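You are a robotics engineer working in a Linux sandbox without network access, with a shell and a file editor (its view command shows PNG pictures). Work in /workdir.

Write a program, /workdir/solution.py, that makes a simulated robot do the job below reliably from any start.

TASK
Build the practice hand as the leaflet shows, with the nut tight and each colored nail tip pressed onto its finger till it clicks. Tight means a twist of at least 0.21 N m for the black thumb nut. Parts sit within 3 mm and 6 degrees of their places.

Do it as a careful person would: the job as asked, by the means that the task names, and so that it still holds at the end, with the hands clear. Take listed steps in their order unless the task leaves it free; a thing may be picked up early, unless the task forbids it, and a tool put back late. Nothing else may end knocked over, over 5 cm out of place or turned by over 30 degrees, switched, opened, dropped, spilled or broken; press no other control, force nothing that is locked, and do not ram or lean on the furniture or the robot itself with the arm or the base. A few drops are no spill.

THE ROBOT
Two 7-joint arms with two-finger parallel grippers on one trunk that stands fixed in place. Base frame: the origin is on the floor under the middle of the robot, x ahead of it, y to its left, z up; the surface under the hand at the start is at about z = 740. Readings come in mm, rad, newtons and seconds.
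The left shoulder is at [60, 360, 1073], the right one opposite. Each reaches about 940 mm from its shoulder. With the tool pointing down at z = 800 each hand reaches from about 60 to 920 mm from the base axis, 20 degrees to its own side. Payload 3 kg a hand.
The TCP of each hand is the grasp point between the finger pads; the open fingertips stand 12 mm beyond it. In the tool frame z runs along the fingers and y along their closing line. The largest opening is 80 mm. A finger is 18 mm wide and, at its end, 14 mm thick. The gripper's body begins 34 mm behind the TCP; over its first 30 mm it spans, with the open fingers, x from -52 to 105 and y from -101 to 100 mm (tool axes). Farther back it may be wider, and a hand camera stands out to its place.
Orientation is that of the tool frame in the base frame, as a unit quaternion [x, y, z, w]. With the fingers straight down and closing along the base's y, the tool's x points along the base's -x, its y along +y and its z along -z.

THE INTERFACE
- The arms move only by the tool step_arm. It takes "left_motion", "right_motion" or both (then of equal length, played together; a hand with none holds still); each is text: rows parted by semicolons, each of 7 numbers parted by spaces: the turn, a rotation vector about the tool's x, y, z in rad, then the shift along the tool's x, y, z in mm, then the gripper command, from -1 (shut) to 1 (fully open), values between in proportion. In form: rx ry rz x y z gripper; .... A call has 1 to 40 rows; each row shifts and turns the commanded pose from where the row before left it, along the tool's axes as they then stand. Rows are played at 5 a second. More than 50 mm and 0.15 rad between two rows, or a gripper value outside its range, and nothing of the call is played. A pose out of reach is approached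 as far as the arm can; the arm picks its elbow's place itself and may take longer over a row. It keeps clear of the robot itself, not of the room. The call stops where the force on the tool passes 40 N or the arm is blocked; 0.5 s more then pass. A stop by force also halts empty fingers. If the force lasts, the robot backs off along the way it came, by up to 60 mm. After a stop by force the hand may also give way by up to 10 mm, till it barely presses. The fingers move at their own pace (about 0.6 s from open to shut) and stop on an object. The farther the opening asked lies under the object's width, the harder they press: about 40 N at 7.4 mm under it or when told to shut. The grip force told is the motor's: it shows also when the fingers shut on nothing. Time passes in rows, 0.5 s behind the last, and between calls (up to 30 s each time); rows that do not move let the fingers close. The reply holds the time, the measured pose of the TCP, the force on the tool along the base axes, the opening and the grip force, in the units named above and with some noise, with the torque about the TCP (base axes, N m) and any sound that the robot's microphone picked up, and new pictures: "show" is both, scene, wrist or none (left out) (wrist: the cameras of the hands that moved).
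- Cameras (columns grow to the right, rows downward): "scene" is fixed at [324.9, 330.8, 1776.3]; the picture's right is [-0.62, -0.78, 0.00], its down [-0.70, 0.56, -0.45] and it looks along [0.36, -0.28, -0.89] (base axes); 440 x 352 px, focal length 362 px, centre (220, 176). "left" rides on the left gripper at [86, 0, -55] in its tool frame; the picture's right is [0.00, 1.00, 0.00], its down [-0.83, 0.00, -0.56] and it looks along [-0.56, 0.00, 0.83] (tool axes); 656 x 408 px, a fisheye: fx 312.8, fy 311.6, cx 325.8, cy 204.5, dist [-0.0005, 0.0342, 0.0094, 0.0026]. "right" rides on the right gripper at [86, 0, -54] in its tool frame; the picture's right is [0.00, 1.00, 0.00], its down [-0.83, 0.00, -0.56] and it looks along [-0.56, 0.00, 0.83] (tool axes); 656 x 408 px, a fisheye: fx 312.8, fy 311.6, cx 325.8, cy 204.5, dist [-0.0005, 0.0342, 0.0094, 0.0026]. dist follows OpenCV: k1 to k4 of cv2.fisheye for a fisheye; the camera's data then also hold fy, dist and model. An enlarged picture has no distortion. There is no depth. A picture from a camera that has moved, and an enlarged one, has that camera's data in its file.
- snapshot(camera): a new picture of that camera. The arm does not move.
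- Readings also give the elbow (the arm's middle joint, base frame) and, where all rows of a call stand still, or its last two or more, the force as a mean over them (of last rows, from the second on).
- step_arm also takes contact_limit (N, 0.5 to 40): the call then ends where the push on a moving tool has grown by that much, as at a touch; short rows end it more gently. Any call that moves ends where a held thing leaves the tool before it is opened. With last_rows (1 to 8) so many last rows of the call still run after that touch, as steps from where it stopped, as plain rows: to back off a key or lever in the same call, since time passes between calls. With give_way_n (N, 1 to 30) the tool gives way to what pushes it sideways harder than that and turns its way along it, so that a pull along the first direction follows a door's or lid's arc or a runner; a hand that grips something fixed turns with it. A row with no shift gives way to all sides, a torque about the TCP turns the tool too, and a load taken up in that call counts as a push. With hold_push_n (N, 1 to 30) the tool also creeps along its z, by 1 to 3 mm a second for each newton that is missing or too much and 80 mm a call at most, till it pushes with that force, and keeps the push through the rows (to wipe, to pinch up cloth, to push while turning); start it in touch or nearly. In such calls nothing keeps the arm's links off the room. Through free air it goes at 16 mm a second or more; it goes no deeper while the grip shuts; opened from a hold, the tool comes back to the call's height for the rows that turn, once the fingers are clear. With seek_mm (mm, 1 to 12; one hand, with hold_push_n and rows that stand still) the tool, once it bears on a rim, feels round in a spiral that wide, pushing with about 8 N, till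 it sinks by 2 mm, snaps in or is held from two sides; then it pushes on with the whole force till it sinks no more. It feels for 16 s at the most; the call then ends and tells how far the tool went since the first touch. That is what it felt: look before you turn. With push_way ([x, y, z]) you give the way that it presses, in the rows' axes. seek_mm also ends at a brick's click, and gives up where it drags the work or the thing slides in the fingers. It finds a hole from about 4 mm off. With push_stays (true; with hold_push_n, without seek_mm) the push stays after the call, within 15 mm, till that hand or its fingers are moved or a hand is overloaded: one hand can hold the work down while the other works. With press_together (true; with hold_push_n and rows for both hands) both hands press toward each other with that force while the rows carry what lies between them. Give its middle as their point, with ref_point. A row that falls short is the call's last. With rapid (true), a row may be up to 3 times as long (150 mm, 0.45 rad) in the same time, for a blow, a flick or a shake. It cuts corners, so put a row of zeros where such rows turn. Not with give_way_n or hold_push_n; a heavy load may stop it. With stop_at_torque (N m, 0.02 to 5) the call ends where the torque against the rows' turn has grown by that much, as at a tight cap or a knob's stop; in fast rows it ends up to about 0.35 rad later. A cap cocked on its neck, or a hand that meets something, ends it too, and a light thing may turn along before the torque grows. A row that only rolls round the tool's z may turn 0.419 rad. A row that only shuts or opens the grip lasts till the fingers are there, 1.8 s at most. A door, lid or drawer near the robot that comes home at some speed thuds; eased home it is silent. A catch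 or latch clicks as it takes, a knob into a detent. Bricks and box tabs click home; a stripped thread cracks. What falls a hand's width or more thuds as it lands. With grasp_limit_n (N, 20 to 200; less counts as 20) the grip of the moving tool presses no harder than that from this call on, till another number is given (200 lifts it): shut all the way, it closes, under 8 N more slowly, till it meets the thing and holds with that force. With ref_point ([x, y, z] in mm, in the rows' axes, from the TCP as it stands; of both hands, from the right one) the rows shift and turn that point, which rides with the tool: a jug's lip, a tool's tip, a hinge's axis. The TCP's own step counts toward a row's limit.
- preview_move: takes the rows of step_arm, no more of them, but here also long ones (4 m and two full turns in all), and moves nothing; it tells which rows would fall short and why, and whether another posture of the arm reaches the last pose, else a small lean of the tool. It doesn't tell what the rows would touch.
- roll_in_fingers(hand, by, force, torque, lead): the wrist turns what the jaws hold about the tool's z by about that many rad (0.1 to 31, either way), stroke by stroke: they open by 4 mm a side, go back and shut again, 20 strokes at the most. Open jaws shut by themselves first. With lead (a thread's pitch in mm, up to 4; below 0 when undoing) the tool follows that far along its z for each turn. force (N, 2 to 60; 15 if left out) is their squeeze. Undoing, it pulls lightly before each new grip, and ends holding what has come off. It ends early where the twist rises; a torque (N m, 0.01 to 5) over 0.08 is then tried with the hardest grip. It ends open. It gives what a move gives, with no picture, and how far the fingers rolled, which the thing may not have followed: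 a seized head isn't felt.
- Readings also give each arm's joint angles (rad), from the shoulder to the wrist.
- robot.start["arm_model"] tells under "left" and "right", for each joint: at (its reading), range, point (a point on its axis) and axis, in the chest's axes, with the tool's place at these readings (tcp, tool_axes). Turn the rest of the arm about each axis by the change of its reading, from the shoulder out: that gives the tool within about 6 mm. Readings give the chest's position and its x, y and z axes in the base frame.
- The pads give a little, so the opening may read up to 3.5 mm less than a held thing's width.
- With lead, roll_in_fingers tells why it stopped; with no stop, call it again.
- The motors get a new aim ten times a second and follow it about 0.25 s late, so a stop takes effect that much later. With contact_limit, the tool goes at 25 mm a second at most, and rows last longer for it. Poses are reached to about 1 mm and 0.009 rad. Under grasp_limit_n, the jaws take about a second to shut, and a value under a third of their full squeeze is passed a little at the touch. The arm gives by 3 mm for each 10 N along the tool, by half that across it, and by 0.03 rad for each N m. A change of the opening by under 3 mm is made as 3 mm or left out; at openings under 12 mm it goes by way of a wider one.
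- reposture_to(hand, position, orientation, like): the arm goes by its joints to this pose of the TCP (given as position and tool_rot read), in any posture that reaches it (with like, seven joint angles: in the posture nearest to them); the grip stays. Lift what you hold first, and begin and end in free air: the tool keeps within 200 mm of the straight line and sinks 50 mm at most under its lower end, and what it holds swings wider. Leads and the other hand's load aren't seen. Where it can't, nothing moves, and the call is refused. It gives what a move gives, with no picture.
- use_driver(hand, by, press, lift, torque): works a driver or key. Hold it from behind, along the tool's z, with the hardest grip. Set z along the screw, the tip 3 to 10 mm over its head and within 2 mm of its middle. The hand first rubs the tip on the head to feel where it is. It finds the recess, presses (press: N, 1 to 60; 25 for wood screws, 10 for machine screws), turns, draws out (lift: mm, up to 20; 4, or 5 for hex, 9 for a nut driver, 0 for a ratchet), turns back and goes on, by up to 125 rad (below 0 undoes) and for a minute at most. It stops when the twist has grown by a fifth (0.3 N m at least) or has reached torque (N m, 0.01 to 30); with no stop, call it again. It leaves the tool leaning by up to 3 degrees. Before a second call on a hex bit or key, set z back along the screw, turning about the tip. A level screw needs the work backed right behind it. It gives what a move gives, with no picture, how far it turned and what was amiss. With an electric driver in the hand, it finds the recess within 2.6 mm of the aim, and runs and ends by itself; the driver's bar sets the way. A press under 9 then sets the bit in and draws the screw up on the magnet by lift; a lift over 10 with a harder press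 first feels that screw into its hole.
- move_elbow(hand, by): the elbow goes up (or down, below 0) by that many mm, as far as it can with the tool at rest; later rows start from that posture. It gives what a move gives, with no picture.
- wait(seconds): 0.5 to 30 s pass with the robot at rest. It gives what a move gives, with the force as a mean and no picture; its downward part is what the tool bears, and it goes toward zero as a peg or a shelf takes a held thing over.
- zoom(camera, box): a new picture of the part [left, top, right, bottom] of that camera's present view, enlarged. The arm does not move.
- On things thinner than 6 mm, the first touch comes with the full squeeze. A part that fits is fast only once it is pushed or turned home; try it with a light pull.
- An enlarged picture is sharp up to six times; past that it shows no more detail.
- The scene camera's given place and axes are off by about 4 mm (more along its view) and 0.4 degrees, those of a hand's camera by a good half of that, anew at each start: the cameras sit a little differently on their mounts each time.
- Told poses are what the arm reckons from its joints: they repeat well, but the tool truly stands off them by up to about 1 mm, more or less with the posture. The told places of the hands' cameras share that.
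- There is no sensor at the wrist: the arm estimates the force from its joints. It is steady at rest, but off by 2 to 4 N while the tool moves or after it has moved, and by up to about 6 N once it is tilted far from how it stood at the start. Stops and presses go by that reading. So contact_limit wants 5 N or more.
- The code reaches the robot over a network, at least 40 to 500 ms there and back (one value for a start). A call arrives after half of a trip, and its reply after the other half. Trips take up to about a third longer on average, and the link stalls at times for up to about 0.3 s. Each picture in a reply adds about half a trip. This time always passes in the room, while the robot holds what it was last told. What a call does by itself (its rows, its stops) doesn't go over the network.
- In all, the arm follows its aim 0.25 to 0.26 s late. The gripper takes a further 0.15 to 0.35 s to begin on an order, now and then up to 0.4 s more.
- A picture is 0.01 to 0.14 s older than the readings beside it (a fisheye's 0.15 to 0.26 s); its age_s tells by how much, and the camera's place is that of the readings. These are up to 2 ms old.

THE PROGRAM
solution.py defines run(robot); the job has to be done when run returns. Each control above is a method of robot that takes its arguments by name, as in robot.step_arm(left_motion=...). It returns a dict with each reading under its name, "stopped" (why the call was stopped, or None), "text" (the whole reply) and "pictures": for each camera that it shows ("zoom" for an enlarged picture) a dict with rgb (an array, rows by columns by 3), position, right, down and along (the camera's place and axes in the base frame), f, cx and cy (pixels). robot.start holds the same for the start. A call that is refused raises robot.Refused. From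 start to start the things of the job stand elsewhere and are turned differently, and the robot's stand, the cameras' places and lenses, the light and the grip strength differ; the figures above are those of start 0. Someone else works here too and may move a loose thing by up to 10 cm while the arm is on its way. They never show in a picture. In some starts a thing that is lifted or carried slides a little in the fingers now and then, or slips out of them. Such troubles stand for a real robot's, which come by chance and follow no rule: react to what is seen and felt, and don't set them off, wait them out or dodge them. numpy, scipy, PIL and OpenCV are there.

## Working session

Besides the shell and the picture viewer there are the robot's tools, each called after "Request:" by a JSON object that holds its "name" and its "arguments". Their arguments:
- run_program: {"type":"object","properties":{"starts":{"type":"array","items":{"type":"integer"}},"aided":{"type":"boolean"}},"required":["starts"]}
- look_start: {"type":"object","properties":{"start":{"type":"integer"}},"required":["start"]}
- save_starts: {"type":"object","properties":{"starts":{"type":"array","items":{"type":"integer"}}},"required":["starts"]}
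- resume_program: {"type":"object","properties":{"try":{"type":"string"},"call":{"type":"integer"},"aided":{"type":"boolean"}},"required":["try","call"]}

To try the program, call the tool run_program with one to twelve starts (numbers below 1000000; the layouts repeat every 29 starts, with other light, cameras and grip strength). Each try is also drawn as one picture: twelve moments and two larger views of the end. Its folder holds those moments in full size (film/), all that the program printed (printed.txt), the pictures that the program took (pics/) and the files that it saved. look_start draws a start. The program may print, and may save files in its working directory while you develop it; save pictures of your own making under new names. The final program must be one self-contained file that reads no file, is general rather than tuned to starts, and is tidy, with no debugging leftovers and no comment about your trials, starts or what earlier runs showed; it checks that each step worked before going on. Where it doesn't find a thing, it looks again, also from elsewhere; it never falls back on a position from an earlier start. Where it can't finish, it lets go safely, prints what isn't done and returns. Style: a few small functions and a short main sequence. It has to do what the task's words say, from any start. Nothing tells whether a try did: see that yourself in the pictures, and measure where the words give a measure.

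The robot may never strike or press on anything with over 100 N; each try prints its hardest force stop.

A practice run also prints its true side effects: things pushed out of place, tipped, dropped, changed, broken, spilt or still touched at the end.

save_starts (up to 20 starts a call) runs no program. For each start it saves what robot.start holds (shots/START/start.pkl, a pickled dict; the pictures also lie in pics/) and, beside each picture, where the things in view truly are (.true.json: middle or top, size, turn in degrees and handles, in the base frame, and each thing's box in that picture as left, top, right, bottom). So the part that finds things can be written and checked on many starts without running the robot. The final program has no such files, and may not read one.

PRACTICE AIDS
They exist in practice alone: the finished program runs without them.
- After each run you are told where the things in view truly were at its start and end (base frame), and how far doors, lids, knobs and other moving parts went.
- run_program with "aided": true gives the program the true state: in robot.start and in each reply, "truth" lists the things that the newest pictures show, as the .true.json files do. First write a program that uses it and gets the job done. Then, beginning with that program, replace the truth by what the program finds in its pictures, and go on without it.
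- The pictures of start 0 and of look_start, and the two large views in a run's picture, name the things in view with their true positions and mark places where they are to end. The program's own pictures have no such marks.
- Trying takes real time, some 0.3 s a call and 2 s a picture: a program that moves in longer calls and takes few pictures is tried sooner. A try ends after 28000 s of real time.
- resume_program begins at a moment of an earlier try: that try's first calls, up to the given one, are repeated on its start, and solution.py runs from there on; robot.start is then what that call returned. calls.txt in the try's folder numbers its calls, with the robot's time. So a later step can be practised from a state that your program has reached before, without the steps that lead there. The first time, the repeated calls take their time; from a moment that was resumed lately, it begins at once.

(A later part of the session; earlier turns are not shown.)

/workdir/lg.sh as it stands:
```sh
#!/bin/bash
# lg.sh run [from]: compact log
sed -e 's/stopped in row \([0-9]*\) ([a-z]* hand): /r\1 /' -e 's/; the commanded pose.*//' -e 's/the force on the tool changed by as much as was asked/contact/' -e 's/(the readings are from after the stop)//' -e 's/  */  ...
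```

```bash
cd /workdir && cat src/g_pick.py
```

```text
# ---------------------------------------------------------------- picking parts up

@dataclass
class Handling:
    places: tuple   # where along it the jaws can take it; the first is the one to build it in
    height: float   # of these places
    yaws: tuple     # of the gripper as it builds the part in, the better one first
    swivels: tuple  # how far askew the jaws may come down round it, since they turn it as they shut
    rims: tuple     # how high over its seat it meets the edges of its pins or its slot
    hover: tuple    # from how far ahead of its seat and how high over it the camera sees both


HANDLING = {
    'palm': Handling((33, 44), 10, (180,), (0, -12, 12), (STUD_TOP, COVER_TOP), (50, STUD_TOP + 10)),
    'cover': Handling((33, 44), 6, (180,), (0, -12, 12), (STUD_TOP - PALM_TOP, COVER_TOP - PALM_TOP), (50, STUD_TOP - PALM_TOP + 10)),
    'nut': Handling((0,), 8, tuple(range(0, 360, 20)), (0,), (STUD_TOP - COVER_TOP,), (0, 40)),
    **{name: Handling((-at, -15, -30, 8 - FINGERS[name].length), 7, (180, 0) if name == 'thumb' else (180,),
                      tuple(range(-60, 61, 15)), (6,), (0, 16))
       for name, at in (('index', 28), ('thumb', 30), ('little', 24), ('ring', 64), ('middle', 70))},
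    **{colour: Handling((-3,), 5.5, (0, 180), tuple(range(-45, 46, 15)), (4,), (0, 26)) for colour in NAILS},
}
BITE = frame(z=-7)   # the place between the pads that does the holding


@dataclass
class Way:
    """How an arm takes hold of a part."""
    arm: Arm
    grip: np.ndarray   # the gripper's pose in the part's frame once the jaws are shut
    pose: np.ndarray   # where the open gripper goes
    opening: float


def base_of(name):
    return NAILS.get(name, 'palm' if name in FINGERS else 'stand')


def seat(bench, name, ideal=False):
    """Where the part is to end: on its base as that sits, or ideally with all in the middle of its play."""
    base = base_of(name)
    pose = bench.placed[base].pose if base == 'stand' or base in bench.placed and not ideal else seat(bench, base, ideal)
    if name in NAILS:
        return pose @ frame(FINGERS[base].peg, 0, NAIL_BED)
    if name in FINGERS:
        return pose @ slot_pose(name) @ frame(z=PAD_TOP, rz=FINGERS[name].splay)
    return pose @ frame(z={'palm': 0, 'cover': PALM_TOP, 'nut': COVER_TOP}[name])


def seated_gripper(bench, arm, name, held):
    """Where the gripper has to be for a part that it holds like this to sit in its seat."""
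    pose = seat(bench, name) @ inv(held)
    if name == 'nut':
        pose = frame(*seat(bench, name)[:3, 3], rz=arm.wrist_zero(pose) + 45 * arm.outward + heading(held)) @ inv(held)
    return pose


def roll_of(name, pose):
    """How far a part is rolled over, on its long axis if it has one; a slant does not count."""
    if name == 'nut':
        return 90 * round(np.arctan2(norm(pose[2, :2]), pose[2, 2]) / (np.pi / 2))
    roll = np.degrees(np.arctan2(pose[2, 1], pose[2, 2]))
    if name in NAILS:
        return 180 * (abs(roll) > 90)
    return roll if name in FINGERS and abs(roll) > 8 else 0


def grip_on(name, yaw, pitch=0, place=None, roll=0):
    """The gripper's pose in the frame of a part that it holds from above while that lies in this roll."""
    how = HANDLING[name]
    spot = frame(how.places[0] if place is None else place, 0, how.height, rz=yaw)
    return SHAPES[name].rolled(-roll) @ spot @ frame(ry=pitch) @ inv(BITE)


def between_jaws(shape, grip):
    """The points of a part that lie between the jaws of a gripper with this pose in its frame."""
    return shape.cloud[abs(apply(inv(grip), shape.cloud)[:, 0]) < 10]


def span(shape, grip):
    return 2 * abs(apply(inv(grip), between_jaws(shape, grip))[:, 1]).max()


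def stance(bench, arm, part, grip, points, skew=np.eye(4)):
    """The way to this grip, with the jaws raised till they are free; None unless they reach the part's lower third."""
    open_grip = grip @ BITE @ skew @ inv(BITE)
    pose = part.pose @ open_grip
    if arm.spare_reach(pose) < 0 or span(part.shape, open_grip) > 72:
        return None
    heights = apply(part.pose, between_jaws(part.shape, grip))[:, 2]
    for play in (14, 7):
        opening, way = min(80, span(part.shape, open_grip) + play), None
        for lift in (5, 4, 3, 2, 1, 0):
            there = raised(pose, lift)
            tips = lowest(there, jaw_boxes(opening))
            if min(tips - .5, lowest(there, GRIPPER_BODY) - 6) < bench.table or collides(there, opening, points, 5):
                break
            if tips < heights.min() + np.ptp(heights) / 3:
                way = Way(arm, grip, there, opening)
        if way:
            return way
    return None


def direct_grips(bench, name):
    """(cost, arm, grip) for each way of holding the part in which it can be built in."""
    how, things = HANDLING[name], np.vstack([bench.assembly(), outline(bench.placed['leaflet'])])
    for arm, yaw, pitch in product(bench.arms, how.yaws, (0,) if name == 'nut' else range(-15, 16, 3)):
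        grip = grip_on(name, yaw, pitch)
        end = seated_gripper(bench, arm, name, inv(grip))
        if arm.spare_reach(end) >= 0 and not collides(end, span(SHAPES[name], grip), things[things[:, 2] > end[2, 3] + 12], 5):
            yield abs(pitch) + 8 * how.yaws.index(yaw) * (name != 'nut') + max(0, 5 - arm.spare_reach(end) / 6), arm, grip


def best_way(bench, part, grips, points):
    """The best way that there is to one of these (cost, arm, grip), or None; raised jaws hold less surely."""
    def cost(way):
        pose = part.pose @ way.grip
        return max(0, 5 - way.arm.spare_reach(pose) / 6) + abs(heading(pose)) / 90 + 4 * (way.pose - pose)[2, 3]
    ways = [(bias, stance(bench, arm, part, grip, points)) for bias, arm, grip in grips]
    return min(((bias + cost(way), way) for bias, way in ways if way), key=lambda pair: pair[0], default=(0, None))[1]


def awkward_ways(bench, name, part, points):
    """Each way to lift the part at all, the mildest first; leaning into a rolled finger begins to turn it up."""
    def cost(pitch, lean, swivel, place):
        return abs(pitch) + 2.5 * abs(lean - wanted) + abs(swivel) * (.5 + abs(place - part.shape.middle[0]) / 50)
    how, roll = HANDLING[name], roll_of(name, part.pose)
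    wanted = np.clip(roll, -12, 12) * (name in FINGERS)
    yaws, pitches = how.yaws if name == 'nut' else (0, 180), range(-15, 16, 3) if name in NAILS else range(-36, 37, 3)
    leans = (0,) if name in NAILS else range(-12, 13, 6)
    choices = sorted(product(pitches, leans, how.swivels, how.places), key=lambda choice: cost(*choice))
    for (pitch, lean, swivel, place), yaw, arm in product(choices, yaws, bench.arms):
        skew = frame(ry=-pitch) @ frame(rz=swivel) @ frame(ry=pitch)
        way = stance(bench, arm, part, grip_on(name, yaw, pitch, place, roll - lean), points, skew)
        if way:
            yield way


def bare_places(bench, name, near, points):
    """Level poses with room round them for the part and the jaws, the nearest first."""
    shape = SHAPES[name]
    places = grid((440, 700), (-420, 420), bench.table, 30)
    places = places[KDTree(points[:, :2]).query(places[:, :2])[0] > norm(np.ptp(shape.cloud[:, :2], axis=0)) / 2 + 30]
    poses = [frame(*place, rz=yaw) @ frame(*-shape.middle[:2]) for place in places for yaw in range(0, 360, 30)]
    near = near @ shape.rolled(-roll_of(name, near))
    return sorted(poses, key=lambda pose: norm((pose - near)[:2, 3]) + abs(wrap(heading(pose) - heading(near))) / 2)


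def obstacles(bench, part):
    """Points on all that the gripper must not touch when it takes this part; its shadow does not count."""
    loose = bench.clutter[KDTree(outline(part)[:, :2]).query(bench.clutter[:, :2])[0] > 14]
    return np.vstack([loose + (0, 0, 6), loose - (0, 0, 4), *map(outline, bench.placed.values())])


def grasp(bench, name, part, way):
    """Takes the part after a look from above and another from between the jaws, and lifts it a little."""
    arm, before, offset = way.arm, centre(part), inv(part.pose) @ way.pose
    arm.opening, part.doubt = way.opening, (1.5, 1.5, .8, .01, .01, 2)
    bench.travel(arm, raised(way.pose, 80))
    locate(arm.zoom(outline(part)), [part, arm.jaws(), *bench.known()])
    if part.support < .5 or norm(centre(part) - before) > 6:
        raise Lost('it has been moved')
    there = part.pose @ offset
    bench.fumbles += 1
    arm.move(there @ frame(z=24), step=15)
    arm.move(there, step=3, contact_limit=9)
    if arm.pose[2, 3] > there[2, 3] + 2.5:
        raise Lost('something is in the way of the jaws')
    locate(arm.zoom(outline(part)), [part, arm.jaws(), *bench.known()])
    truth(name,part.pose) #D
    if part.support < .35:
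        raise Lost('it has been moved')
    if norm((part.pose @ offset - arm.pose)[:3, 3] * (1, 1, 2)) > 1.5:
        log('  correct',(part.pose @ offset - arm.pose)[:3, 3]) #D
        arm.move(part.pose @ offset, step=3, contact_limit=7)
    x, _, z = apply(inv(arm.pose @ BITE) @ part.pose @ way.grip, BITE[:3, 3])
    arm.set_jaws(0)
    if not .6 < arm.read('width') / span(part.shape, way.grip) < 1.2:
        arm.let_go(way.opening)
        raise Lost('the jaws did not get it')
    arm.held = Body(part.shape, frame(x, 0, z) @ inv(way.grip))
    bench.clutter = bench.clutter[KDTree(outline(part)[:, :2]).query(bench.clutter[:, :2])[0] > 14 * (name not in NAILS)]
    arm.move(raised(arm.pose, 8), step=3)
    bench.fumbles = 0


def hold_in_view(bench, arm, name, view):
    """Finds how the part lies in the jaws, where it may have slid."""
    part, doubt = None, (1.5, .4, .3 if name in NAILS else 1, .5, 1.5, .6)
    for slides, sags in (((0,), (0, -4, 4)), ((0, -5, 5, -10, 10), (0, -6, 6, -12, 12)), ((0,), range(-40, 41, 8))):
        starts = [view.gripper @ frame(x) @ BITE @ frame(ry=sag) @ inv(BITE) @ arm.held.pose for x in slides for sag in sags]
        rival = best_fit(view, SHAPES[name], starts, doubt, [arm.jaws(), *bench.known()])
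        part = rival if part is None or rival.support > part.support + .03 else part
        if part.support > (.92 if name in NAILS else .8):
            break
    log('measure',name,'slid',vector(inv(BITE)@inv(view.gripper)@part.pose@inv(arm.held.pose)@BITE),'sup %.2f'%part.support); truth(name,part.pose) #D
    if part.support > .5:
        arm.held.pose = inv(view.gripper) @ part.pose
    return part


def good_place(bench, name, arm, grip, places, points):
    """The pose in the first of these places in which the arm can let the part go, so that it is easy to get at; or None."""
    shape, roll = SHAPES[name], roll_of(name, inv(grip))
    lying = shape.rolled(roll - np.clip(roll, -20, 20) * (name in FINGERS))
    lying = raised(lying, -min(lowest(lying, [shape.cloud]), lowest(lying @ grip, GRIPPER_BODY) - 6.5,
                               lowest(lying @ grip, jaw_boxes(span(shape, grip) + 7)) - 1))
    grips = sorted(direct_grips(bench, name), key=lambda choice: choice[0])
    grips = [choice for choice in grips if choice[0] < grips[0][0] + 4]
    for place in places:
        there = place @ lying @ grip
        if arm.spare_reach(there) > 20 and not collides(there, span(shape, grip) + 14, points, 5) \
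                and best_way(bench, Body(shape, place), grips, points):
            return place @ lying
    return None


def set_aside(bench, arm, name):
    """Lays the part in the jaws on the table; a rolled finger is turned toward upright as far as the gripper can lean."""
    part, grip = Body(arm.held.shape, arm.pose @ arm.held.pose), inv(arm.held.pose)
    points = obstacles(bench, part)
    pose = good_place(bench, name, arm, grip, bare_places(bench, name, part.pose, points), points)
    if pose is None:
        raise Failed('there is no room to lay it down')
    log('ASIDE',name,vector(pose),'roll %.0f'%roll_of(name,pose),'drop %.1f'%(lowest(pose,[part.shape.cloud])-bench.table)) #D
    bench.travel(arm, raised(pose @ grip, 18))
    arm.move(raised(pose @ grip, -4), step=3, contact_limit=6)
    log('  down',arm.pose[2,3]-(pose@grip)[2,3],'gap %.1f'%(lowest(arm.pose@arm.held.pose,[part.shape.cloud])-bench.table)) #D
    arm.let_go(arm.read('width') + 14)
    bench.guesses[name].insert(0, raised(pose, -lowest(pose, [part.shape.cloud]) + bench.table))


def roll_in_jaws(bench, arm):
    """Finds how far the closing jaws have rolled the part."""
    shape, pose = arm.held.shape, arm.pose @ arm.held.pose
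    view = arm.zoom(apply(pose, shape.cloud))
    part = best_fit(view, shape, [pose @ shape.rolled(roll) for roll in range(-45, 46, 15)], (1.5, 1, 1.5, 6, 2, 1),
                    [arm.jaws(), *bench.known()])
    log('ROLLINJAWS',vector(inv(pose)@part.pose),'sup %.2f'%part.support); truth(_name(part),part.pose) #D
    if part.support > .6:
        arm.held.pose = inv(view.gripper) @ part.pose


def transfer(bench, name, part, points):
    """Takes the part in any way there is and lays it down where it is easy to get at; tells whether there was a way."""
    places = bare_places(bench, name, part.pose, points)
    for way in islice(awkward_ways(bench, name, part, points), 12):
        if good_place(bench, name, way.arm, way.grip, places, points) is not None:
            log('TRANSFER',name,way.arm.side,'roll %.0f'%roll_of(name,part.pose),'grip',vector(way.grip),'there',vector(inv(part.pose@way.grip)@way.pose),'open %.0f'%way.opening) #D
            grasp(bench, name, part, way)
            if name in FINGERS and roll_of(name, inv(way.grip)):
                roll_in_jaws(bench, way.arm)
            set_aside(bench, way.arm, name)
            return True
    return False


def open_shifts(bench, name, part, points):
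    """Shifts that take a part toward room and within reach, the best first; a nut on its rim is to tip onto its collar."""
    def cost(shift):
        crowding = sum(np.mean(1 / (1 + walls.query(cloud + share * shift)[0])) for share in (.125, .5, 1))
        stretch = min(bench.cramped(arm, (centre(part) + shift)[None])[0] for arm in bench.arms)
        been_there = any(norm(part.pose[:2, 3] + shift[:2] - pose[:2, 3]) < 30 for pose in bench.guesses[name])
        return crowding + max(stretch, 0) / 400 + been_there / 4 + (name == 'nut') * shift @ part.pose[:3, 2] / 40
    cloud = outline(part)
    walls = KDTree(points[points[:, 2] > cloud[:, 2].min() + 3])
    return sorted(circle(0, 40, 0, 24)[1:], key=cost)[:12]


def strokes(name, part, shift):
    """(pose, shift, press) for the shut jaws: low behind the part to push it, or else with an edge on its top to drag it."""
    cloud, ahead = outline(part), frame(*centre(part)[:2], rz=np.degrees(np.arctan2(shift[1], shift[0])))
    back, _, low = apply(inv(ahead), cloud).min(0)
    heights = () if name == 'nut' else np.arange(low + 2, cloud[:, 2].max() - 2, 3)
    for height, aside, yaw in product(heights, (0, -5, 5), range(0, 360, 90)):
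        yield ahead @ frame(back - (17 if yaw % 180 else 11.5), aside, height + TIP, rz=yaw), 1.4 * shift, 0
    ends = sorted(apply(part.pose, part.shape.middle + [(-8, 0, 0), (8, 0, 0)]), key=lambda end: end @ shift)
    for spot in (centre(part), *ends):
        top = frame(*spot[:2], cloud[KDTree(cloud[:, :2]).query(spot[:2], 12)[1], 2].max())
        for aside, pitch, yaw, side in product((0, 12, -12), range(0, 37, 9), sorted(range(-165, 181, 15), key=abs), (1, -1)):
            yield top @ frame(rz=yaw) @ frame(ry=side * pitch) @ frame(-side * 7, aside, TIP), shift, 2


def free_strokes(bench, name, part, points):
    """Each (arm, pose, shift, press) of a stroke on which the gripper touches nothing but the part, or at last just grazes by."""
    for margin, way in product((3.3, -.6), open_shifts(bench, name, part, points)):
        for (pose, shift, press), arm in product(strokes(name, part, way), bench.arms):
            stops = [frame(*share * shift) @ pose for share in (0, .125, .3, .5, .75, 1)]
            if lowest(pose, GRIPPER_BODY) > bench.table + 9 and all(
                    arm.spare_reach(stop) > 0 and not collides(stop, 0, points, margin) for stop in stops):
                log('DRAG',name,arm.side,'press',press,'pose',vector(pose),'way',shift,'margin',margin) #D
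                yield arm, pose, frame(*shift), press


def draw_out(bench, name, part, points):
    """Pushes or drags a part into the open that the jaws cannot take as it lies."""
    arm, pose, shift, press = next(free_strokes(bench, name, part, points), (None,) * 4)
    if arm is None:
        raise Failed('there is no way to get at it')
    arm.opening = 0
    bench.travel(arm, raised(pose, 14))
    arm.move(raised(pose, -2 * press), step=2, contact_limit=6)
    log('  touch',(arm.pose-pose)[:3,3]) #D
    if arm.pose[2, 3] < pose[2, 3] + 2 * (1 + press):
        start = raised(arm.pose, -press)
        arm.move(start, shift @ start, step=3)
    log('  dragged',(arm.pose-pose)[:3,3],arm.read('force')) #D
    arm.move(raised(arm.pose, 30), step=6)
    bench.guesses[name].insert(0, shift @ part.pose)
    bench.upset.add(name)


def hand_over(bench, name, part, points):
    """Turns a nail tip or the nut over by passing it to the other hand; tells whether there was room to take it."""
    grips = [grip_on(name, yaw, 0, part.shape.middle[0], 180) for yaw in HANDLING[name].yaws]
    way = best_way(bench, part, list(product([0], bench.arms, grips)), points)
    if way is None:
        return False
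    giver, taker = way.arm, next(arm for arm in bench.arms if arm is not way.arm)
    log('HAND',name,giver.side) #D
    grasp(bench, name, part, way)
    meeting = frame(480, 0, bench.table + 135)
    bench.travel(giver, meeting @ frame(rx=-90 * giver.outward) @ inv(BITE))
    hold_in_view(bench, giver, name, giver.zoom(apply(giver.pose @ giver.held.pose, part.shape.cloud)))
    if abs(centre(giver.held)[0]) > 2.5:
        raise Lost('it has slid in the jaws')
    there = giver.pose @ frame(*centre(giver.held), rx=180) @ frame(rz=90 * giver.outward) @ inv(BITE)
    taker.opening = 45
    log('  meet',vector(giver.pose),vector(there),giver.read('joint angles')) #D
    taker.move(raised(there @ frame(z=60), 60), there @ frame(z=60), there @ frame(z=20))
    log('  near',vector(inv(there)@taker.pose),taker.read('joint angles'),taker.reply['text'][-200:]) #D
    taker.move(there, step=4, contact_limit=7)
    log('  there',vector(inv(there)@taker.pose)); save(taker.zoom(),name) #D
    taker.set_jaws(0)
    log('  shut',taker.read('width'),taker.read('force'),giver.read('force')) #D
    if abs(taker.read('width') - np.ptp(part.shape.cloud[:, 0]) + 1) > 3:
        taker.let_go(45)
        raise Lost('the other hand did not get it')
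    taker.held = Body(part.shape, inv(taker.pose) @ giver.pose @ giver.held.pose)
    giver.let_go(30)
    save(taker.zoom(),name) #D
    set_aside(bench, taker, name)
    bench.park(taker)
    return True


def pick(bench, name):
    """Gets the part into the jaws of an arm that can build it in."""
    for _ in range(12):
        part = bench.find(name)
        points, roll = obstacles(bench, part), roll_of(name, part.pose)
        on_post, on_rim = bench.on_post(name, part), name == 'nut' and roll == 90
        if on_post or bench.fumbles < 2 and not on_rim:
            way = not roll and best_way(bench, part, direct_grips(bench, name), points)
            if way:
                grasp(bench, name, part, way)
                return way.arm
            if roll and name not in FINGERS and hand_over(bench, name, part, points) or transfer(bench, name, part, points):
                continue
        if on_post:
            break
        bench.fumbles = 0
        draw_out(bench, name, part, points)
    raise Failed('there is no way to take it')
```

```bash
cd /workdir && cat src/h_build.py src/i_main.py
```

```text
# ---------------------------------------------------------------- building parts in

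def measure(bench, arm, name):
    """Finds the part in the jaws and its seat in one picture, so that the arm's own errors cancel."""
    view, jaws = arm.zoom(), arm.jaws()
    part = Body(SHAPES[name], view.gripper @ arm.held.pose)
    bench.anchor(view, [jaws, part])
    base = base_of(name)
    if base != 'stand':
        bench.placed[base].doubt = (1, 1, .2, .05, .05, 1)
        locate(view, [bench.placed[base], part, jaws, *bench.known(base)])
    if name in NAILS:
        view = arm.zoom(np.vstack([outline(part), apply(seat(bench, name), part.shape.cloud)]))
        bench.placed[base].doubt = (.5, .5, .1, .05, .05, .2)
        locate(view, [bench.placed[base], part, jaws, *bench.known(base)])
    return hold_in_view(bench, arm, name, view)


def line_up(bench, arm, name):
    """Brings the part near its seat and tells where the gripper has to go from there."""
    ahead, height = HANDLING[name].hover
    hover = raised(seated_gripper(bench, arm, name, arm.held.pose), height) @ frame(ahead)
    if norm(arm.pose[:2, 3] - hover[:2, 3]) > 10:
        bench.travel(arm, hover)
    else:
        arm.move(hover, step=10)
    measure(bench, arm, name)
    goal = seated_gripper(bench, arm, name, arm.held.pose)
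    if goal[2, 2] < np.cos(np.radians(24)):
        raise Lost('it has turned in the jaws')
    return goal


def wiggle_in(arm, rim, radius):
    """Sinks past a rim on a star of short strokes, which makes up for the errors of eye and arm."""
    arm.move(raised(rim, 3), step=5, onward=True, contact_limit=9)
    if arm.pose[2, 3] < rim[2, 3] + 5:
        points = [frame(*apply(frame(rz=160 * k), (radius, 0, -.5 - k / 6))) @ rim for k in range(10)]
        arm.move(*points, raised(rim, -2), step=.7 * radius, onward=True)


def sink(arm, goal):
    """Goes down to the goal gently, and on again as long as a stop was only the part rubbing on its pins."""
    for _ in range(5):
        height = arm.pose[2, 3]
        arm.move(raised(goal, -1), step=2, onward=True, contact_limit=7)
        if not goal[2, 3] + 2 < arm.pose[2, 3] < height - 1:
            return


def click_on(arm):
    """Presses the nail tip in the jaws down and eases off again; tells whether it has clicked."""
    for force in (13, 18, 22):
        if not arm.heard:
            arm.play([[0] * 6] * 10, hold_push_n=force)
    arm.play([[0] * 6] * 8, hold_push_n=6)
    return bool(arm.heard)


def lower(bench, arm, name):
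    """Lowers the part in the jaws onto its pins or into its slot, and tells how it sits there."""
    how = HANDLING[name]
    for _ in range(1 if name in NAILS else 3):
        goal, radius = line_up(bench, arm, name), (1.4, 1.9, 2.4)[bench.misses[name] % 3]
        arm.move(raised(goal, how.hover[1]), step=10)
        arm.heard = ''
        for rim in how.rims:
            wiggle_in(arm, raised(goal, rim), radius)
            log('circled',vector(inv(goal)@arm.pose),arm.read('force')) #D
        sink(arm, goal)
        log('lower',name,radius,'left',vector(inv(goal)@arm.pose),'held',vector(arm.held.pose)) #D
        clicked = name in NAILS and click_on(arm)
        part = measure(bench, arm, name)
        off = vector(inv(seat(bench, name)) @ part.pose)
        log('off',off) #D
        if clicked or name not in NAILS and off[2] < (9 if name == 'nut' else 2):
            return part
        bench.misses[name] += 1
        arm.move(raised(arm.pose, how.hover[1] - (arm.pose[2, 3] - goal[2, 3])), step=4)
    raise Lost('it does not go in')


def true_up(bench, arm, name, part):
    """Swings a seated finger or nail tip, and its base with it, to the middle of their play."""
    base = bench.placed[base_of(name)]
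    for _ in range(2):
        now, wanted = (apply(inv(base.pose) @ pose, part.shape.middle)[:2] @ (1, 1j)
                       for pose in (part.pose, seat(bench, name, ideal=True)))
        log('TRUE',name,'lateral %.1f'%(np.angle(wanted / now) * abs(now)),'base',vector(inv(seat(bench,base_of(name),True))@base.pose),arm.read('force')) #D
        if abs(np.angle(wanted / now) * now) < 1:
            return
        swing = base.pose @ frame(rz=np.angle(wanted / now, deg=True)) @ inv(base.pose)
        arm.move(swing @ arm.pose, step=1, contact_limit=6)
        base.pose = swing @ base.pose
        part = measure(bench, arm, name)
    log('TRUE end',name,vector(inv(seat(bench,name,True))@part.pose),arm.read('force')) #D


def twist(arm, by, torque):
    """Turns the nut by so many rad at most, and tells whether it has taken this torque in N m."""
    arm.reply = arm.robot.roll_in_fingers(hand=arm.side, by=by, force=15, torque=torque, lead=1.25)
    log('rolled',torque,arm.reply.get('fingers rolled'),arm.reply['stopped']) #D
    return 'torque asked' in (arm.reply['stopped'] or '')


def square_up(bench, arm):
    """Sets the jaws upright round the nut if they lean or have wandered off the stud."""
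    x, y, z = (seat(bench, 'nut') @ grip_on('nut', 0))[:3, 3]
    upright = frame(x, y, np.clip(arm.pose[2, 3], z, z + 8), rz=heading(arm.pose))
    log('square',vector(inv(upright)@arm.pose)) #D
    if norm(vector(inv(upright) @ arm.pose)) > 3.5:
        arm.set_jaws(50)
        arm.move(upright, step=3, contact_limit=9)


def tighten(bench, arm):
    """Spins the nut down and pulls it tight, less hard if the jaws slide; tells whether it is as tight as asked."""
    arm.held = None
    for _ in range(7):
        square_up(bench, arm)
        if twist(arm, 25, .15) and any(twist(arm, 1, torque) for torque in (.3, .27, .24)):
            return True
    return False


def check(bench, arm, name):
    """Makes sure that the part has stayed in its seat."""
    arm.opening = 60
    arm.move(raised(arm.pose, 10))
    view, jaws = arm.zoom(), arm.jaws()
    bench.anchor(view, [jaws, Body(SHAPES[name], seat(bench, name))])
    part = Body(SHAPES[name], seat(bench, name), (1, 1, 1, 1, 1, 2))
    locate(view, [part, jaws, *bench.known()])
    off = vector(inv(seat(bench, name)) @ part.pose)
    log(name,'OFF',off,'sup %.2f'%part.support); truth(name,part.pose) #D
    if part.support < .5 or norm(off[:3]) > 3 or off[2] > 2.2:
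        raise Failed('it is not down on the cover') if name == 'nut' else Lost('it has not stayed in its seat', part.pose)
    bench.placed[name] = part


def build_in(bench, name):
    """Takes one part from where it lies to its seat."""
    arm = pick(bench, name)
    part = lower(bench, arm, name)
    if base_of(name) != 'stand':
        with suppress(Lost):
            true_up(bench, arm, name, part)
    loose = name == 'nut' and not tighten(bench, arm)
    arm.let_go()
    if loose:
        raise Failed('it does not get tight')
    check(bench, arm, name)


def fetch_out(bench, name):
    """Moves a part that lies close behind the stand, while there is nothing on that to hinder the gripper."""
    for guess in bench.guesses[name][:1]:
        x, y, _ = apply(inv(bench.placed['stand'].pose) @ guess, SHAPES[name].middle)
        if x > 62 and abs(y) < 120:
            part = bench.find(name)
            transfer(bench, name, part, obstacles(bench, part))


# ---------------------------------------------------------------- the job

def insist(step, bench, name):
    """Does a step with a part, and starts it over whenever the part gets lost on the way."""
    log('=====',step.__name__,name) #D
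    _TAG[0]=name #D
    for _ in range(12):
        try:
            for arm in bench.arms:
                if arm.held:
                    set_aside(bench, arm, name)
            return step(bench, name)
        except Lost as trouble:
            reason, *whereabouts = trouble.args
            print(f'{name}: {reason}; looking for it again')
            log('LOST',name,reason) #D
            bench.guesses[name][:0] = whereabouts
            bench.upset.add(name)
    raise Failed('it gets lost again and again')


def prepare(bench):
    """Finds what lies where and how the cameras sit, and clears the gap behind the stand."""
    if not any(bench.survey(shift) for shift in OUTLOOKS):
        raise Failed('the stand or the leaflet is nowhere to be seen')
    for arm in reversed(bench.arms):
        if not any(bench.calibrate(arm, turn) for turn in (0, 25, -20)):
            raise Failed(f'the {arm.side} camera does not make out the stand')
    row = sorted((name for name in NAILS if bench.guesses[name]), key=lambda name: bench.guesses[name][0][1, 3])
    if len(row) == len(NAILS):
        insist(Bench.find, bench, row[2])   # the middle one tells where the rack lies
    dump(bench,'cal') #D
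    for name in PARTS[:-len(NAILS)]:
        with suppress(Failed):
            insist(fetch_out, bench, name)


def withdraw(bench):
    """Lays down whatever is still in the jaws and takes both arms away."""
    for arm in bench.arms:
        if arm.held:
            with suppress(Failed, Lost):
                set_aside(bench, arm, next(name for name in PARTS if SHAPES[name] is arm.held.shape))
    for arm in bench.arms:
        bench.park(arm)


def run(robot):
    bench = Bench(robot)
    try:
        prepare(bench)
        for name in PARTS:
            insist(build_in, bench, name)
            dump(bench,name) #D
        print('The hand is built.')
    except (Failed, Lost, robot.Refused) as trouble:
        log('EXC',tb()) #D
        print('Not done:', ', '.join(name for name in PARTS if name not in bench.placed), '-', trouble.args[0])
    finally:
        _end(bench) #D
        withdraw(bench)
```

```bash
cd /workdir && ls src old && cat src/x_hooks.py && cat t42.py
```

```text
old:
final035.py
final038.py
final041.py
src020
src025
src026
src028
src030
src031
src034
src035
src036
src038
src041

src:
a_base.py
b_shapes.py
c_fit.py
d_spot.py
e_arm.py
f_bench.py
g_pick.py
h_build.py
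i_main.py
x_hooks.py
y_exp.py
y_exp2.py
y_exp3.py
y_fault.py
y_full.py
y_rack.py


# ======== dev hooks
import sys, pickle, time, traceback
np.set_printoptions(precision=2,suppress=True,linewidth=220)
_LOG=open('log.txt','a'); _N=[0,0]; _TAG=['']
def log(*a): print('[%d]'%_N[1],*a,file=_LOG,flush=True)
def _name(b): return next((k for k,s in SHAPES.items() if s is b.shape),'jaws' if b.shape.lines else 'mount')
_locate=locate
def note(view,bodies,before=None):
    if not hasattr(view,'n'):
        _N[0]+=1; view.n=_N[0]; view.fits=[]; p=view.picture
        cv2.imwrite('v%03d.png'%view.n,np.asarray(p['rgb'])[:,:,::-1])
    view.fits.append([(_name(b),p0,b.pose,b.doubt,b.support,abs(b.shape.lines[0][0,1])*2-19.2 if _name(b)=='jaws' else 0) for b,p0 in zip(bodies,before or [b.pose for b in bodies])])
    pickle.dump(dict(pic={k:v for k,v in view.picture.items() if k!='rgb'},gripper=view.gripper,mount=view.mount.pose,fits=view.fits,tag=_TAG[0]),open('v%03d.pkl'%view.n,'wb'))
_Q=[0]
def locate(view,bodies):
    before=[b.pose for b in bodies]; _locate(view,bodies); note(view,bodies,before)
    if not _Q[0]:
      for b,p0 in zip(bodies,before):
        if any(b.doubt): log('  fit v%d'%view.n,_name(b),'moved',vector(inv(p0)@b.pose),'at',vector(b.pose),'sup %.2f'%b.support)
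_best_fit=best_fit
def best_fit(view,shape,poses,doubt,others):
    _Q[0]=1; b=_best_fit(view,shape,poses,doubt,others); _Q[0]=0
    if b: note(view,[b,*others]); log('  best v%d'%view.n,_name(b),'of',len(poses),'at',vector(b.pose),'sup %.2f'%b.support)
    return b
_TR={}
_TN={'palm':'practice hand palm','cover':'practice hand cover','nut':'black thumb nut','thumb':'practice thumb',**{k:'practice %s finger'%k for k in('index','middle','ring','little')},**{c:c+' nail tip' for c in NAILS}}
def truth(name,pose):
    t=_TR.get(_TN[name])
    if t:
        s=SHAPES[name]; V=np.vstack(s.solids+s.blocks); c=apply(pose,(V.min(0)+V.max(0))/2)
        log('   TRUTH',name,'mine-true',c-t['centre'],'yaw %.1f'%wrap(heading(pose)-t['yaw']-90),'tilt',t['tilt'],'true',t['centre'],t['yaw'],t['foot_top_z'])
class Spy:
    def __init__(s,r): s.r=r; s.start=r.start; s.Refused=r.Refused
    def __getattr__(s,k):
        def f(**kw):
            out=getattr(s.r,k)(**kw); _N[1]+=1
            for t in out.get('truth') or []: _TR[t['name']]=t
            h='left' if 'left_motion' in kw or kw.get('hand')=='left' else 'right'
            if k in('step_arm','roll_in_fingers'):
                extra={a:b for a,b in out.items() if not a.startswith(('left','right','chest','pictures','text','time_s','stopped','stops so','truth'))}
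                opt={a:b for a,b in kw.items() if 'motion' not in a}
                if out['stopped'] or opt or extra or 'sound' in out['text'] or 'heard' in out['text']: log('   ',k,h,opt,'t',out['time_s'],out[h+'_position'],'F',out[h+'_force'],'w',out[h+'_width'],'STOP',out['stopped'],extra)
                s.last=out
            with open('texts.txt','a') as t: print('[%d]'%_N[1],k,{a:str(b)[:60] for a,b in kw.items()},'\n',out.get('text','') if k!='zoom' else '',file=t)
            return out
        return f
def dump(bench,tag):
    pickle.dump(dict(table=bench.table,placed={k:b.pose for k,b in bench.placed.items()},guesses=bench.guesses,clutter=bench.clutter,arms=[(a.mount.pose,a.opening,a.held and (_name(a.held),a.held.pose)) for a in bench.arms]),open('state_%s.pkl'%tag,'wb')); log('STATE',tag)
def restore(bench,f):
    s=pickle.load(open(f,'rb')); bench.table=s['table']; bench.placed={k:Body(SHAPES[k],p) for k,p in s['placed'].items()}; bench.guesses=s['guesses']; bench.clutter=s['clutter']
    for a,(m,o,h) in zip(bench.arms,s['arms']): a.mount.pose=m; a.opening=o; a.held=h and Body(SHAPES[h[0]],h[1])
def resumed(robot,state,start):
    spy=Spy(robot); s0=pickle.load(open('/workdir/shots/%d/start.pkl'%start,'rb')); spy.start={**s0,**{k:v for k,v in robot.start.items() if k not in('pictures','arm_model')}}
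    bench=Bench(spy); restore(bench,'/workdir/runs/'+state); return spy,bench
def save(view,tag):
    _TAG[0]=tag; view.n=_N[0]=_N[0]+1; p=view.picture
    cv2.imwrite('v%03d.png'%view.n,np.asarray(p['rgb'])[:,:,::-1])
    pickle.dump(dict(pic={k:v for k,v in p.items() if k!='rgb'},gripper=view.gripper,mount=view.mount.pose,fits=[[]],tag=tag),open('v%03d.pkl'%view.n,'wb')); view.fits=[]
def tb():
    e=sys.exc_info(); return repr(e[1])[:120]+' @ '+' > '.join('%s:%d'%(f.name,f.lineno) for f in traceback.extract_tb(e[2]))
from dev import *
cases=[('042_start110','purple','pink',[587.85,148.01,766.65,0,0,155.65]),('042_start112','orange','purple',[604.83,-75.17,766.64,0,0,25.89]),('042_start116','orange','purple',[603.06,74.04,766.23,0,0,-153.79]),('042_start117','purple','pink',[628.17,-55.04,766.68,0,0,9.53])]
for d,st,name,vec in cases:
    b=bench_from('runs/%s/state_%s.pkl'%(d,st)); part=Body(SHAPES[name],frame(*vec)); pts=obstacles(b,part); t=time.time()
    s=next(free_strokes(b,name,part,pts),None); print(d,centre(part),s and (s[0].side,vector(s[1]),s[2][:2,3],s[3]),'%.0fs'%(time.time()-t),flush=True)
```

```bash
cd /workdir && ls runs/042_start110 | head -50; ./lg.sh 042_start110 | grep -n -E "INJECT|FAILED|DRAG|=====|Failed" | head -60
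```

```text
calls.txt
film
film.png
log.txt
pics
printed.txt
solution.py
state_cal.pkl
state_cover.pkl
state_index.pkl
state_little.pkl
state_middle.pkl
state_nut.pkl
state_orange.pkl
state_palm.pkl
state_purple.pkl
state_red.pkl
state_ring.pkl
state_teal.pkl
state_thumb.pkl
texts.txt
v001.pkl
v001.png
v002.pkl
v002.png
v003.pkl
v003.png
v004.pkl
v004.png
v005.pkl
v005.png
v006.pkl
v006.png
v007.pkl
v007.png
v008.pkl
v008.png
v009.pkl
v009.png
v010.pkl
v010.png
v011.pkl
v011.png
v012.pkl
v012.png
v013.pkl
v013.png
v014.pkl
v014.png
v015.pkl
20:[13] ===== find pink
24:[16] ===== fetch_out palm
25:[16] ===== fetch_out index
26:[16] ===== fetch_out thumb
27:[16] ===== fetch_out little
28:[16] ===== fetch_out ring
29:[16] ===== fetch_out middle
30:[16] ===== fetch_out cover
31:[16] ===== fetch_out nut
32:[16] ===== build_in palm
58:[39] ===== build_in index
94:[65] ===== build_in thumb
123:[89] ===== build_in little
150:[111] ===== build_in ring
186:[136] ===== build_in middle
307:[209] ===== build_in cover
335:[233] ===== build_in nut
371:[260] ===== build_in red
437:[306] ===== build_in teal
444:[318] INJECT teal [ 6.09 -0.03 2.47 0. 0. -6.79] [661.39 188.07 807.9 -0. -0.12 -64.17]
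461:[326] DRAG teal left press 2 pose [800.43 163.29 764.95 -23.98 12.18 26.31] way [-20. -34.64 0. ]
476:[337] DRAG teal left press 2 pose [783.05 121.26 763.31 -19.89 2.62 -14.85] way [-10.35 38.64 0. ]
491:[348] DRAG teal left press 2 pose [766.03 165.12 760.9 0. 9. 0. ] way [10.35 38.64 0. ]
557:[401] ===== build_in orange
566:[415] INJECT orange [-5.32 14.6 1.56 0. 0. 18.56] [589.02 65.12 807.75 0. -0.47 45.64]
579:[423] DRAG orange left press 2 pose [576.15 63.78 786.46 0. 0. 0. ] way [-34.64 -20. 0. ]
670:[494] ===== build_in purple
677:[506] INJECT purple [ 5.8 1.66 5.02 0. 0. -23.76] [586.22 89.66 809.22 0.11 0.34 -14.01]
763:[572] ===== build_in pink
772:[585] INJECT pink [-3.05 9.42 0.25 0. 0. -0.99] [573.5 139.37 805.75 0.11 -0.34 -9.06]
785:[593] EXC Failed('there is no way to get at it') @ run:1649 > insist:1516 > build_in:1484 > pick:1338 > draw_out:1274
```

```bash
cd /workdir && for s in 112 116 117; do ./lg.sh 042_start$s | grep -n -E "INJECT|FAILED|DRAG|EXC" ; echo; done; awk 'length>125 {print FILENAME": "FNR": "length}' src/[a-w]_*.py | while read l; do f=$(echo $l | cut -d: -f1); n=$(echo $l | cut -d: -f2); sed -n "${n}p" $f | grep -v ' #D$' | awk -v l="$l" '{print l}'; done
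```

```text
315:[266] INJECT red [ -0.86 -4.46 3.07 0. 0. -18.66] [585.35 11.18 808.63 0.23 -0.12 -40.86]
407:[339] INJECT orange [-3.62 14.63 1.45 0. 0. 7.24] [591.5 -80.64 806.1 -0.35 -1.28 33.82]
420:[348] DRAG orange left press 2 pose [585.88 -83.22 787.87 -7.07 -26.38 -29.44] way [-34.64 -20. 0. ]
484:[402] INJECT purple [ 5.26 -2.88 2.18 0. 0. 0.45] [588.57 -61.68 807.74 0.23 0.34 10.33]
497:[411] EXC Failed('there is no way to get at it') @ run:1649 > insist:1516 > build_in:1484 > pick:1338 > draw_out:1274
505:[424] INJECT pink [ 2.7 7.78 1.06 0. 0. -1.83] [579.4 -12.48 806.33 -0. -1.03 -8.15]

291:[249] INJECT red [ 0.87 6.52 1.88 0. 0. -7.15] [589.48 169.01 807.58 0.12 -0.58 -28.38]
440:[365] INJECT orange [-6.35 -8.13 4.48 0. 0. -2.58] [598.54 44.57 809.19 0. -0.69 25.29]
511:[429] INJECT purple [ 1.4 -9.93 3.55 0. 0. 2.58] [584.41 77.55 807.64 0.23 0.69 12.97]
525:[437] DRAG purple left press 2 pose [597.31 82.41 798.2 0. 0. -15. ] way [-34.64 -20. 0. ]
540:[448] EXC Failed('there is no way to get at it') @ run:1649 > insist:1516 > build_in:1484 > pick:1338 > draw_out:1274
548:[461] INJECT pink [-0.2 -3.61 0.7 0. 0. 0.32] [574.73 123.63 805.23 0.46 0.23 -6.42]

348:[331] INJECT red [-13.32 -7.11 1.11 0. 0. -18.83] [620.47 -37.37 806.01 1.39 -0.86 -39.83]
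398:[376] INJECT teal [-12.69 -6.72 3.2 0. 0. 3.38] [696.9 2.57 807.78 -0. -0.12 -54.77]
411:[384] DRAG teal left press 2 pose [646.76 2.06 770.08 0. 0. 45. ] way [ 0. 40. 0.]
495:[453] INJECT orange [-3.39 6.31 4.57 0. 0. -7.4 ] [ 644.63 -141.25 810.16 0.23 -0.69 20.39]
554:[501] INJECT purple [-9.08 8.64 1.35 0. 0. 15.53] [ 620.33 -102.45 805.82 -0.91 0.06 25.77]
567:[510] DRAG purple left press 2 pose [ 574.48 -113.51 760.34 0. 0. 0. ] way [-40. 0. 0.]
619:[559] INJECT pink [ 4.66 14.08 2.6 0. 0. 23.77] [629.71 -56.68 807.84 0. -0.69 18.64]
632:[568] DRAG pink left press 2 pose [607.13 -55.61 785.21 0. 0. -15. ] way [-38.64 10.35 0. ]
647:[581] DRAG pink left press 2 pose [606.03 -55.62 785.21 0. 0. -15. ] way [-38.64 10.35 0. ]
664:[595] DRAG pink left press 2 pose [611.09 -53.12 786.46 0. 0. -30. ] way [-38.64 10.35 0. ]
679:[608] DRAG pink left press 2 pose [606.77 -54.83 786.46 0. 0. -15. ] way [-38.64 10.35 0. ]
938:[764] EXC Failed('it is nowhere to be seen') @ run:1649 > insist:1516 > build_in:1484 > pick:1325 > find:973

src/b_shapes.py: 164: 126
src/b_shapes.py: 196: 131
src/e_arm.py: 102: 135
src/f_bench.py: 70: 133
src/f_bench.py: 260: 128
src/g_pick.py: 17: 134
src/g_pick.py: 112: 127
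src/g_pick.py: 282: 126
src/g_pick.py: 287: 130
```

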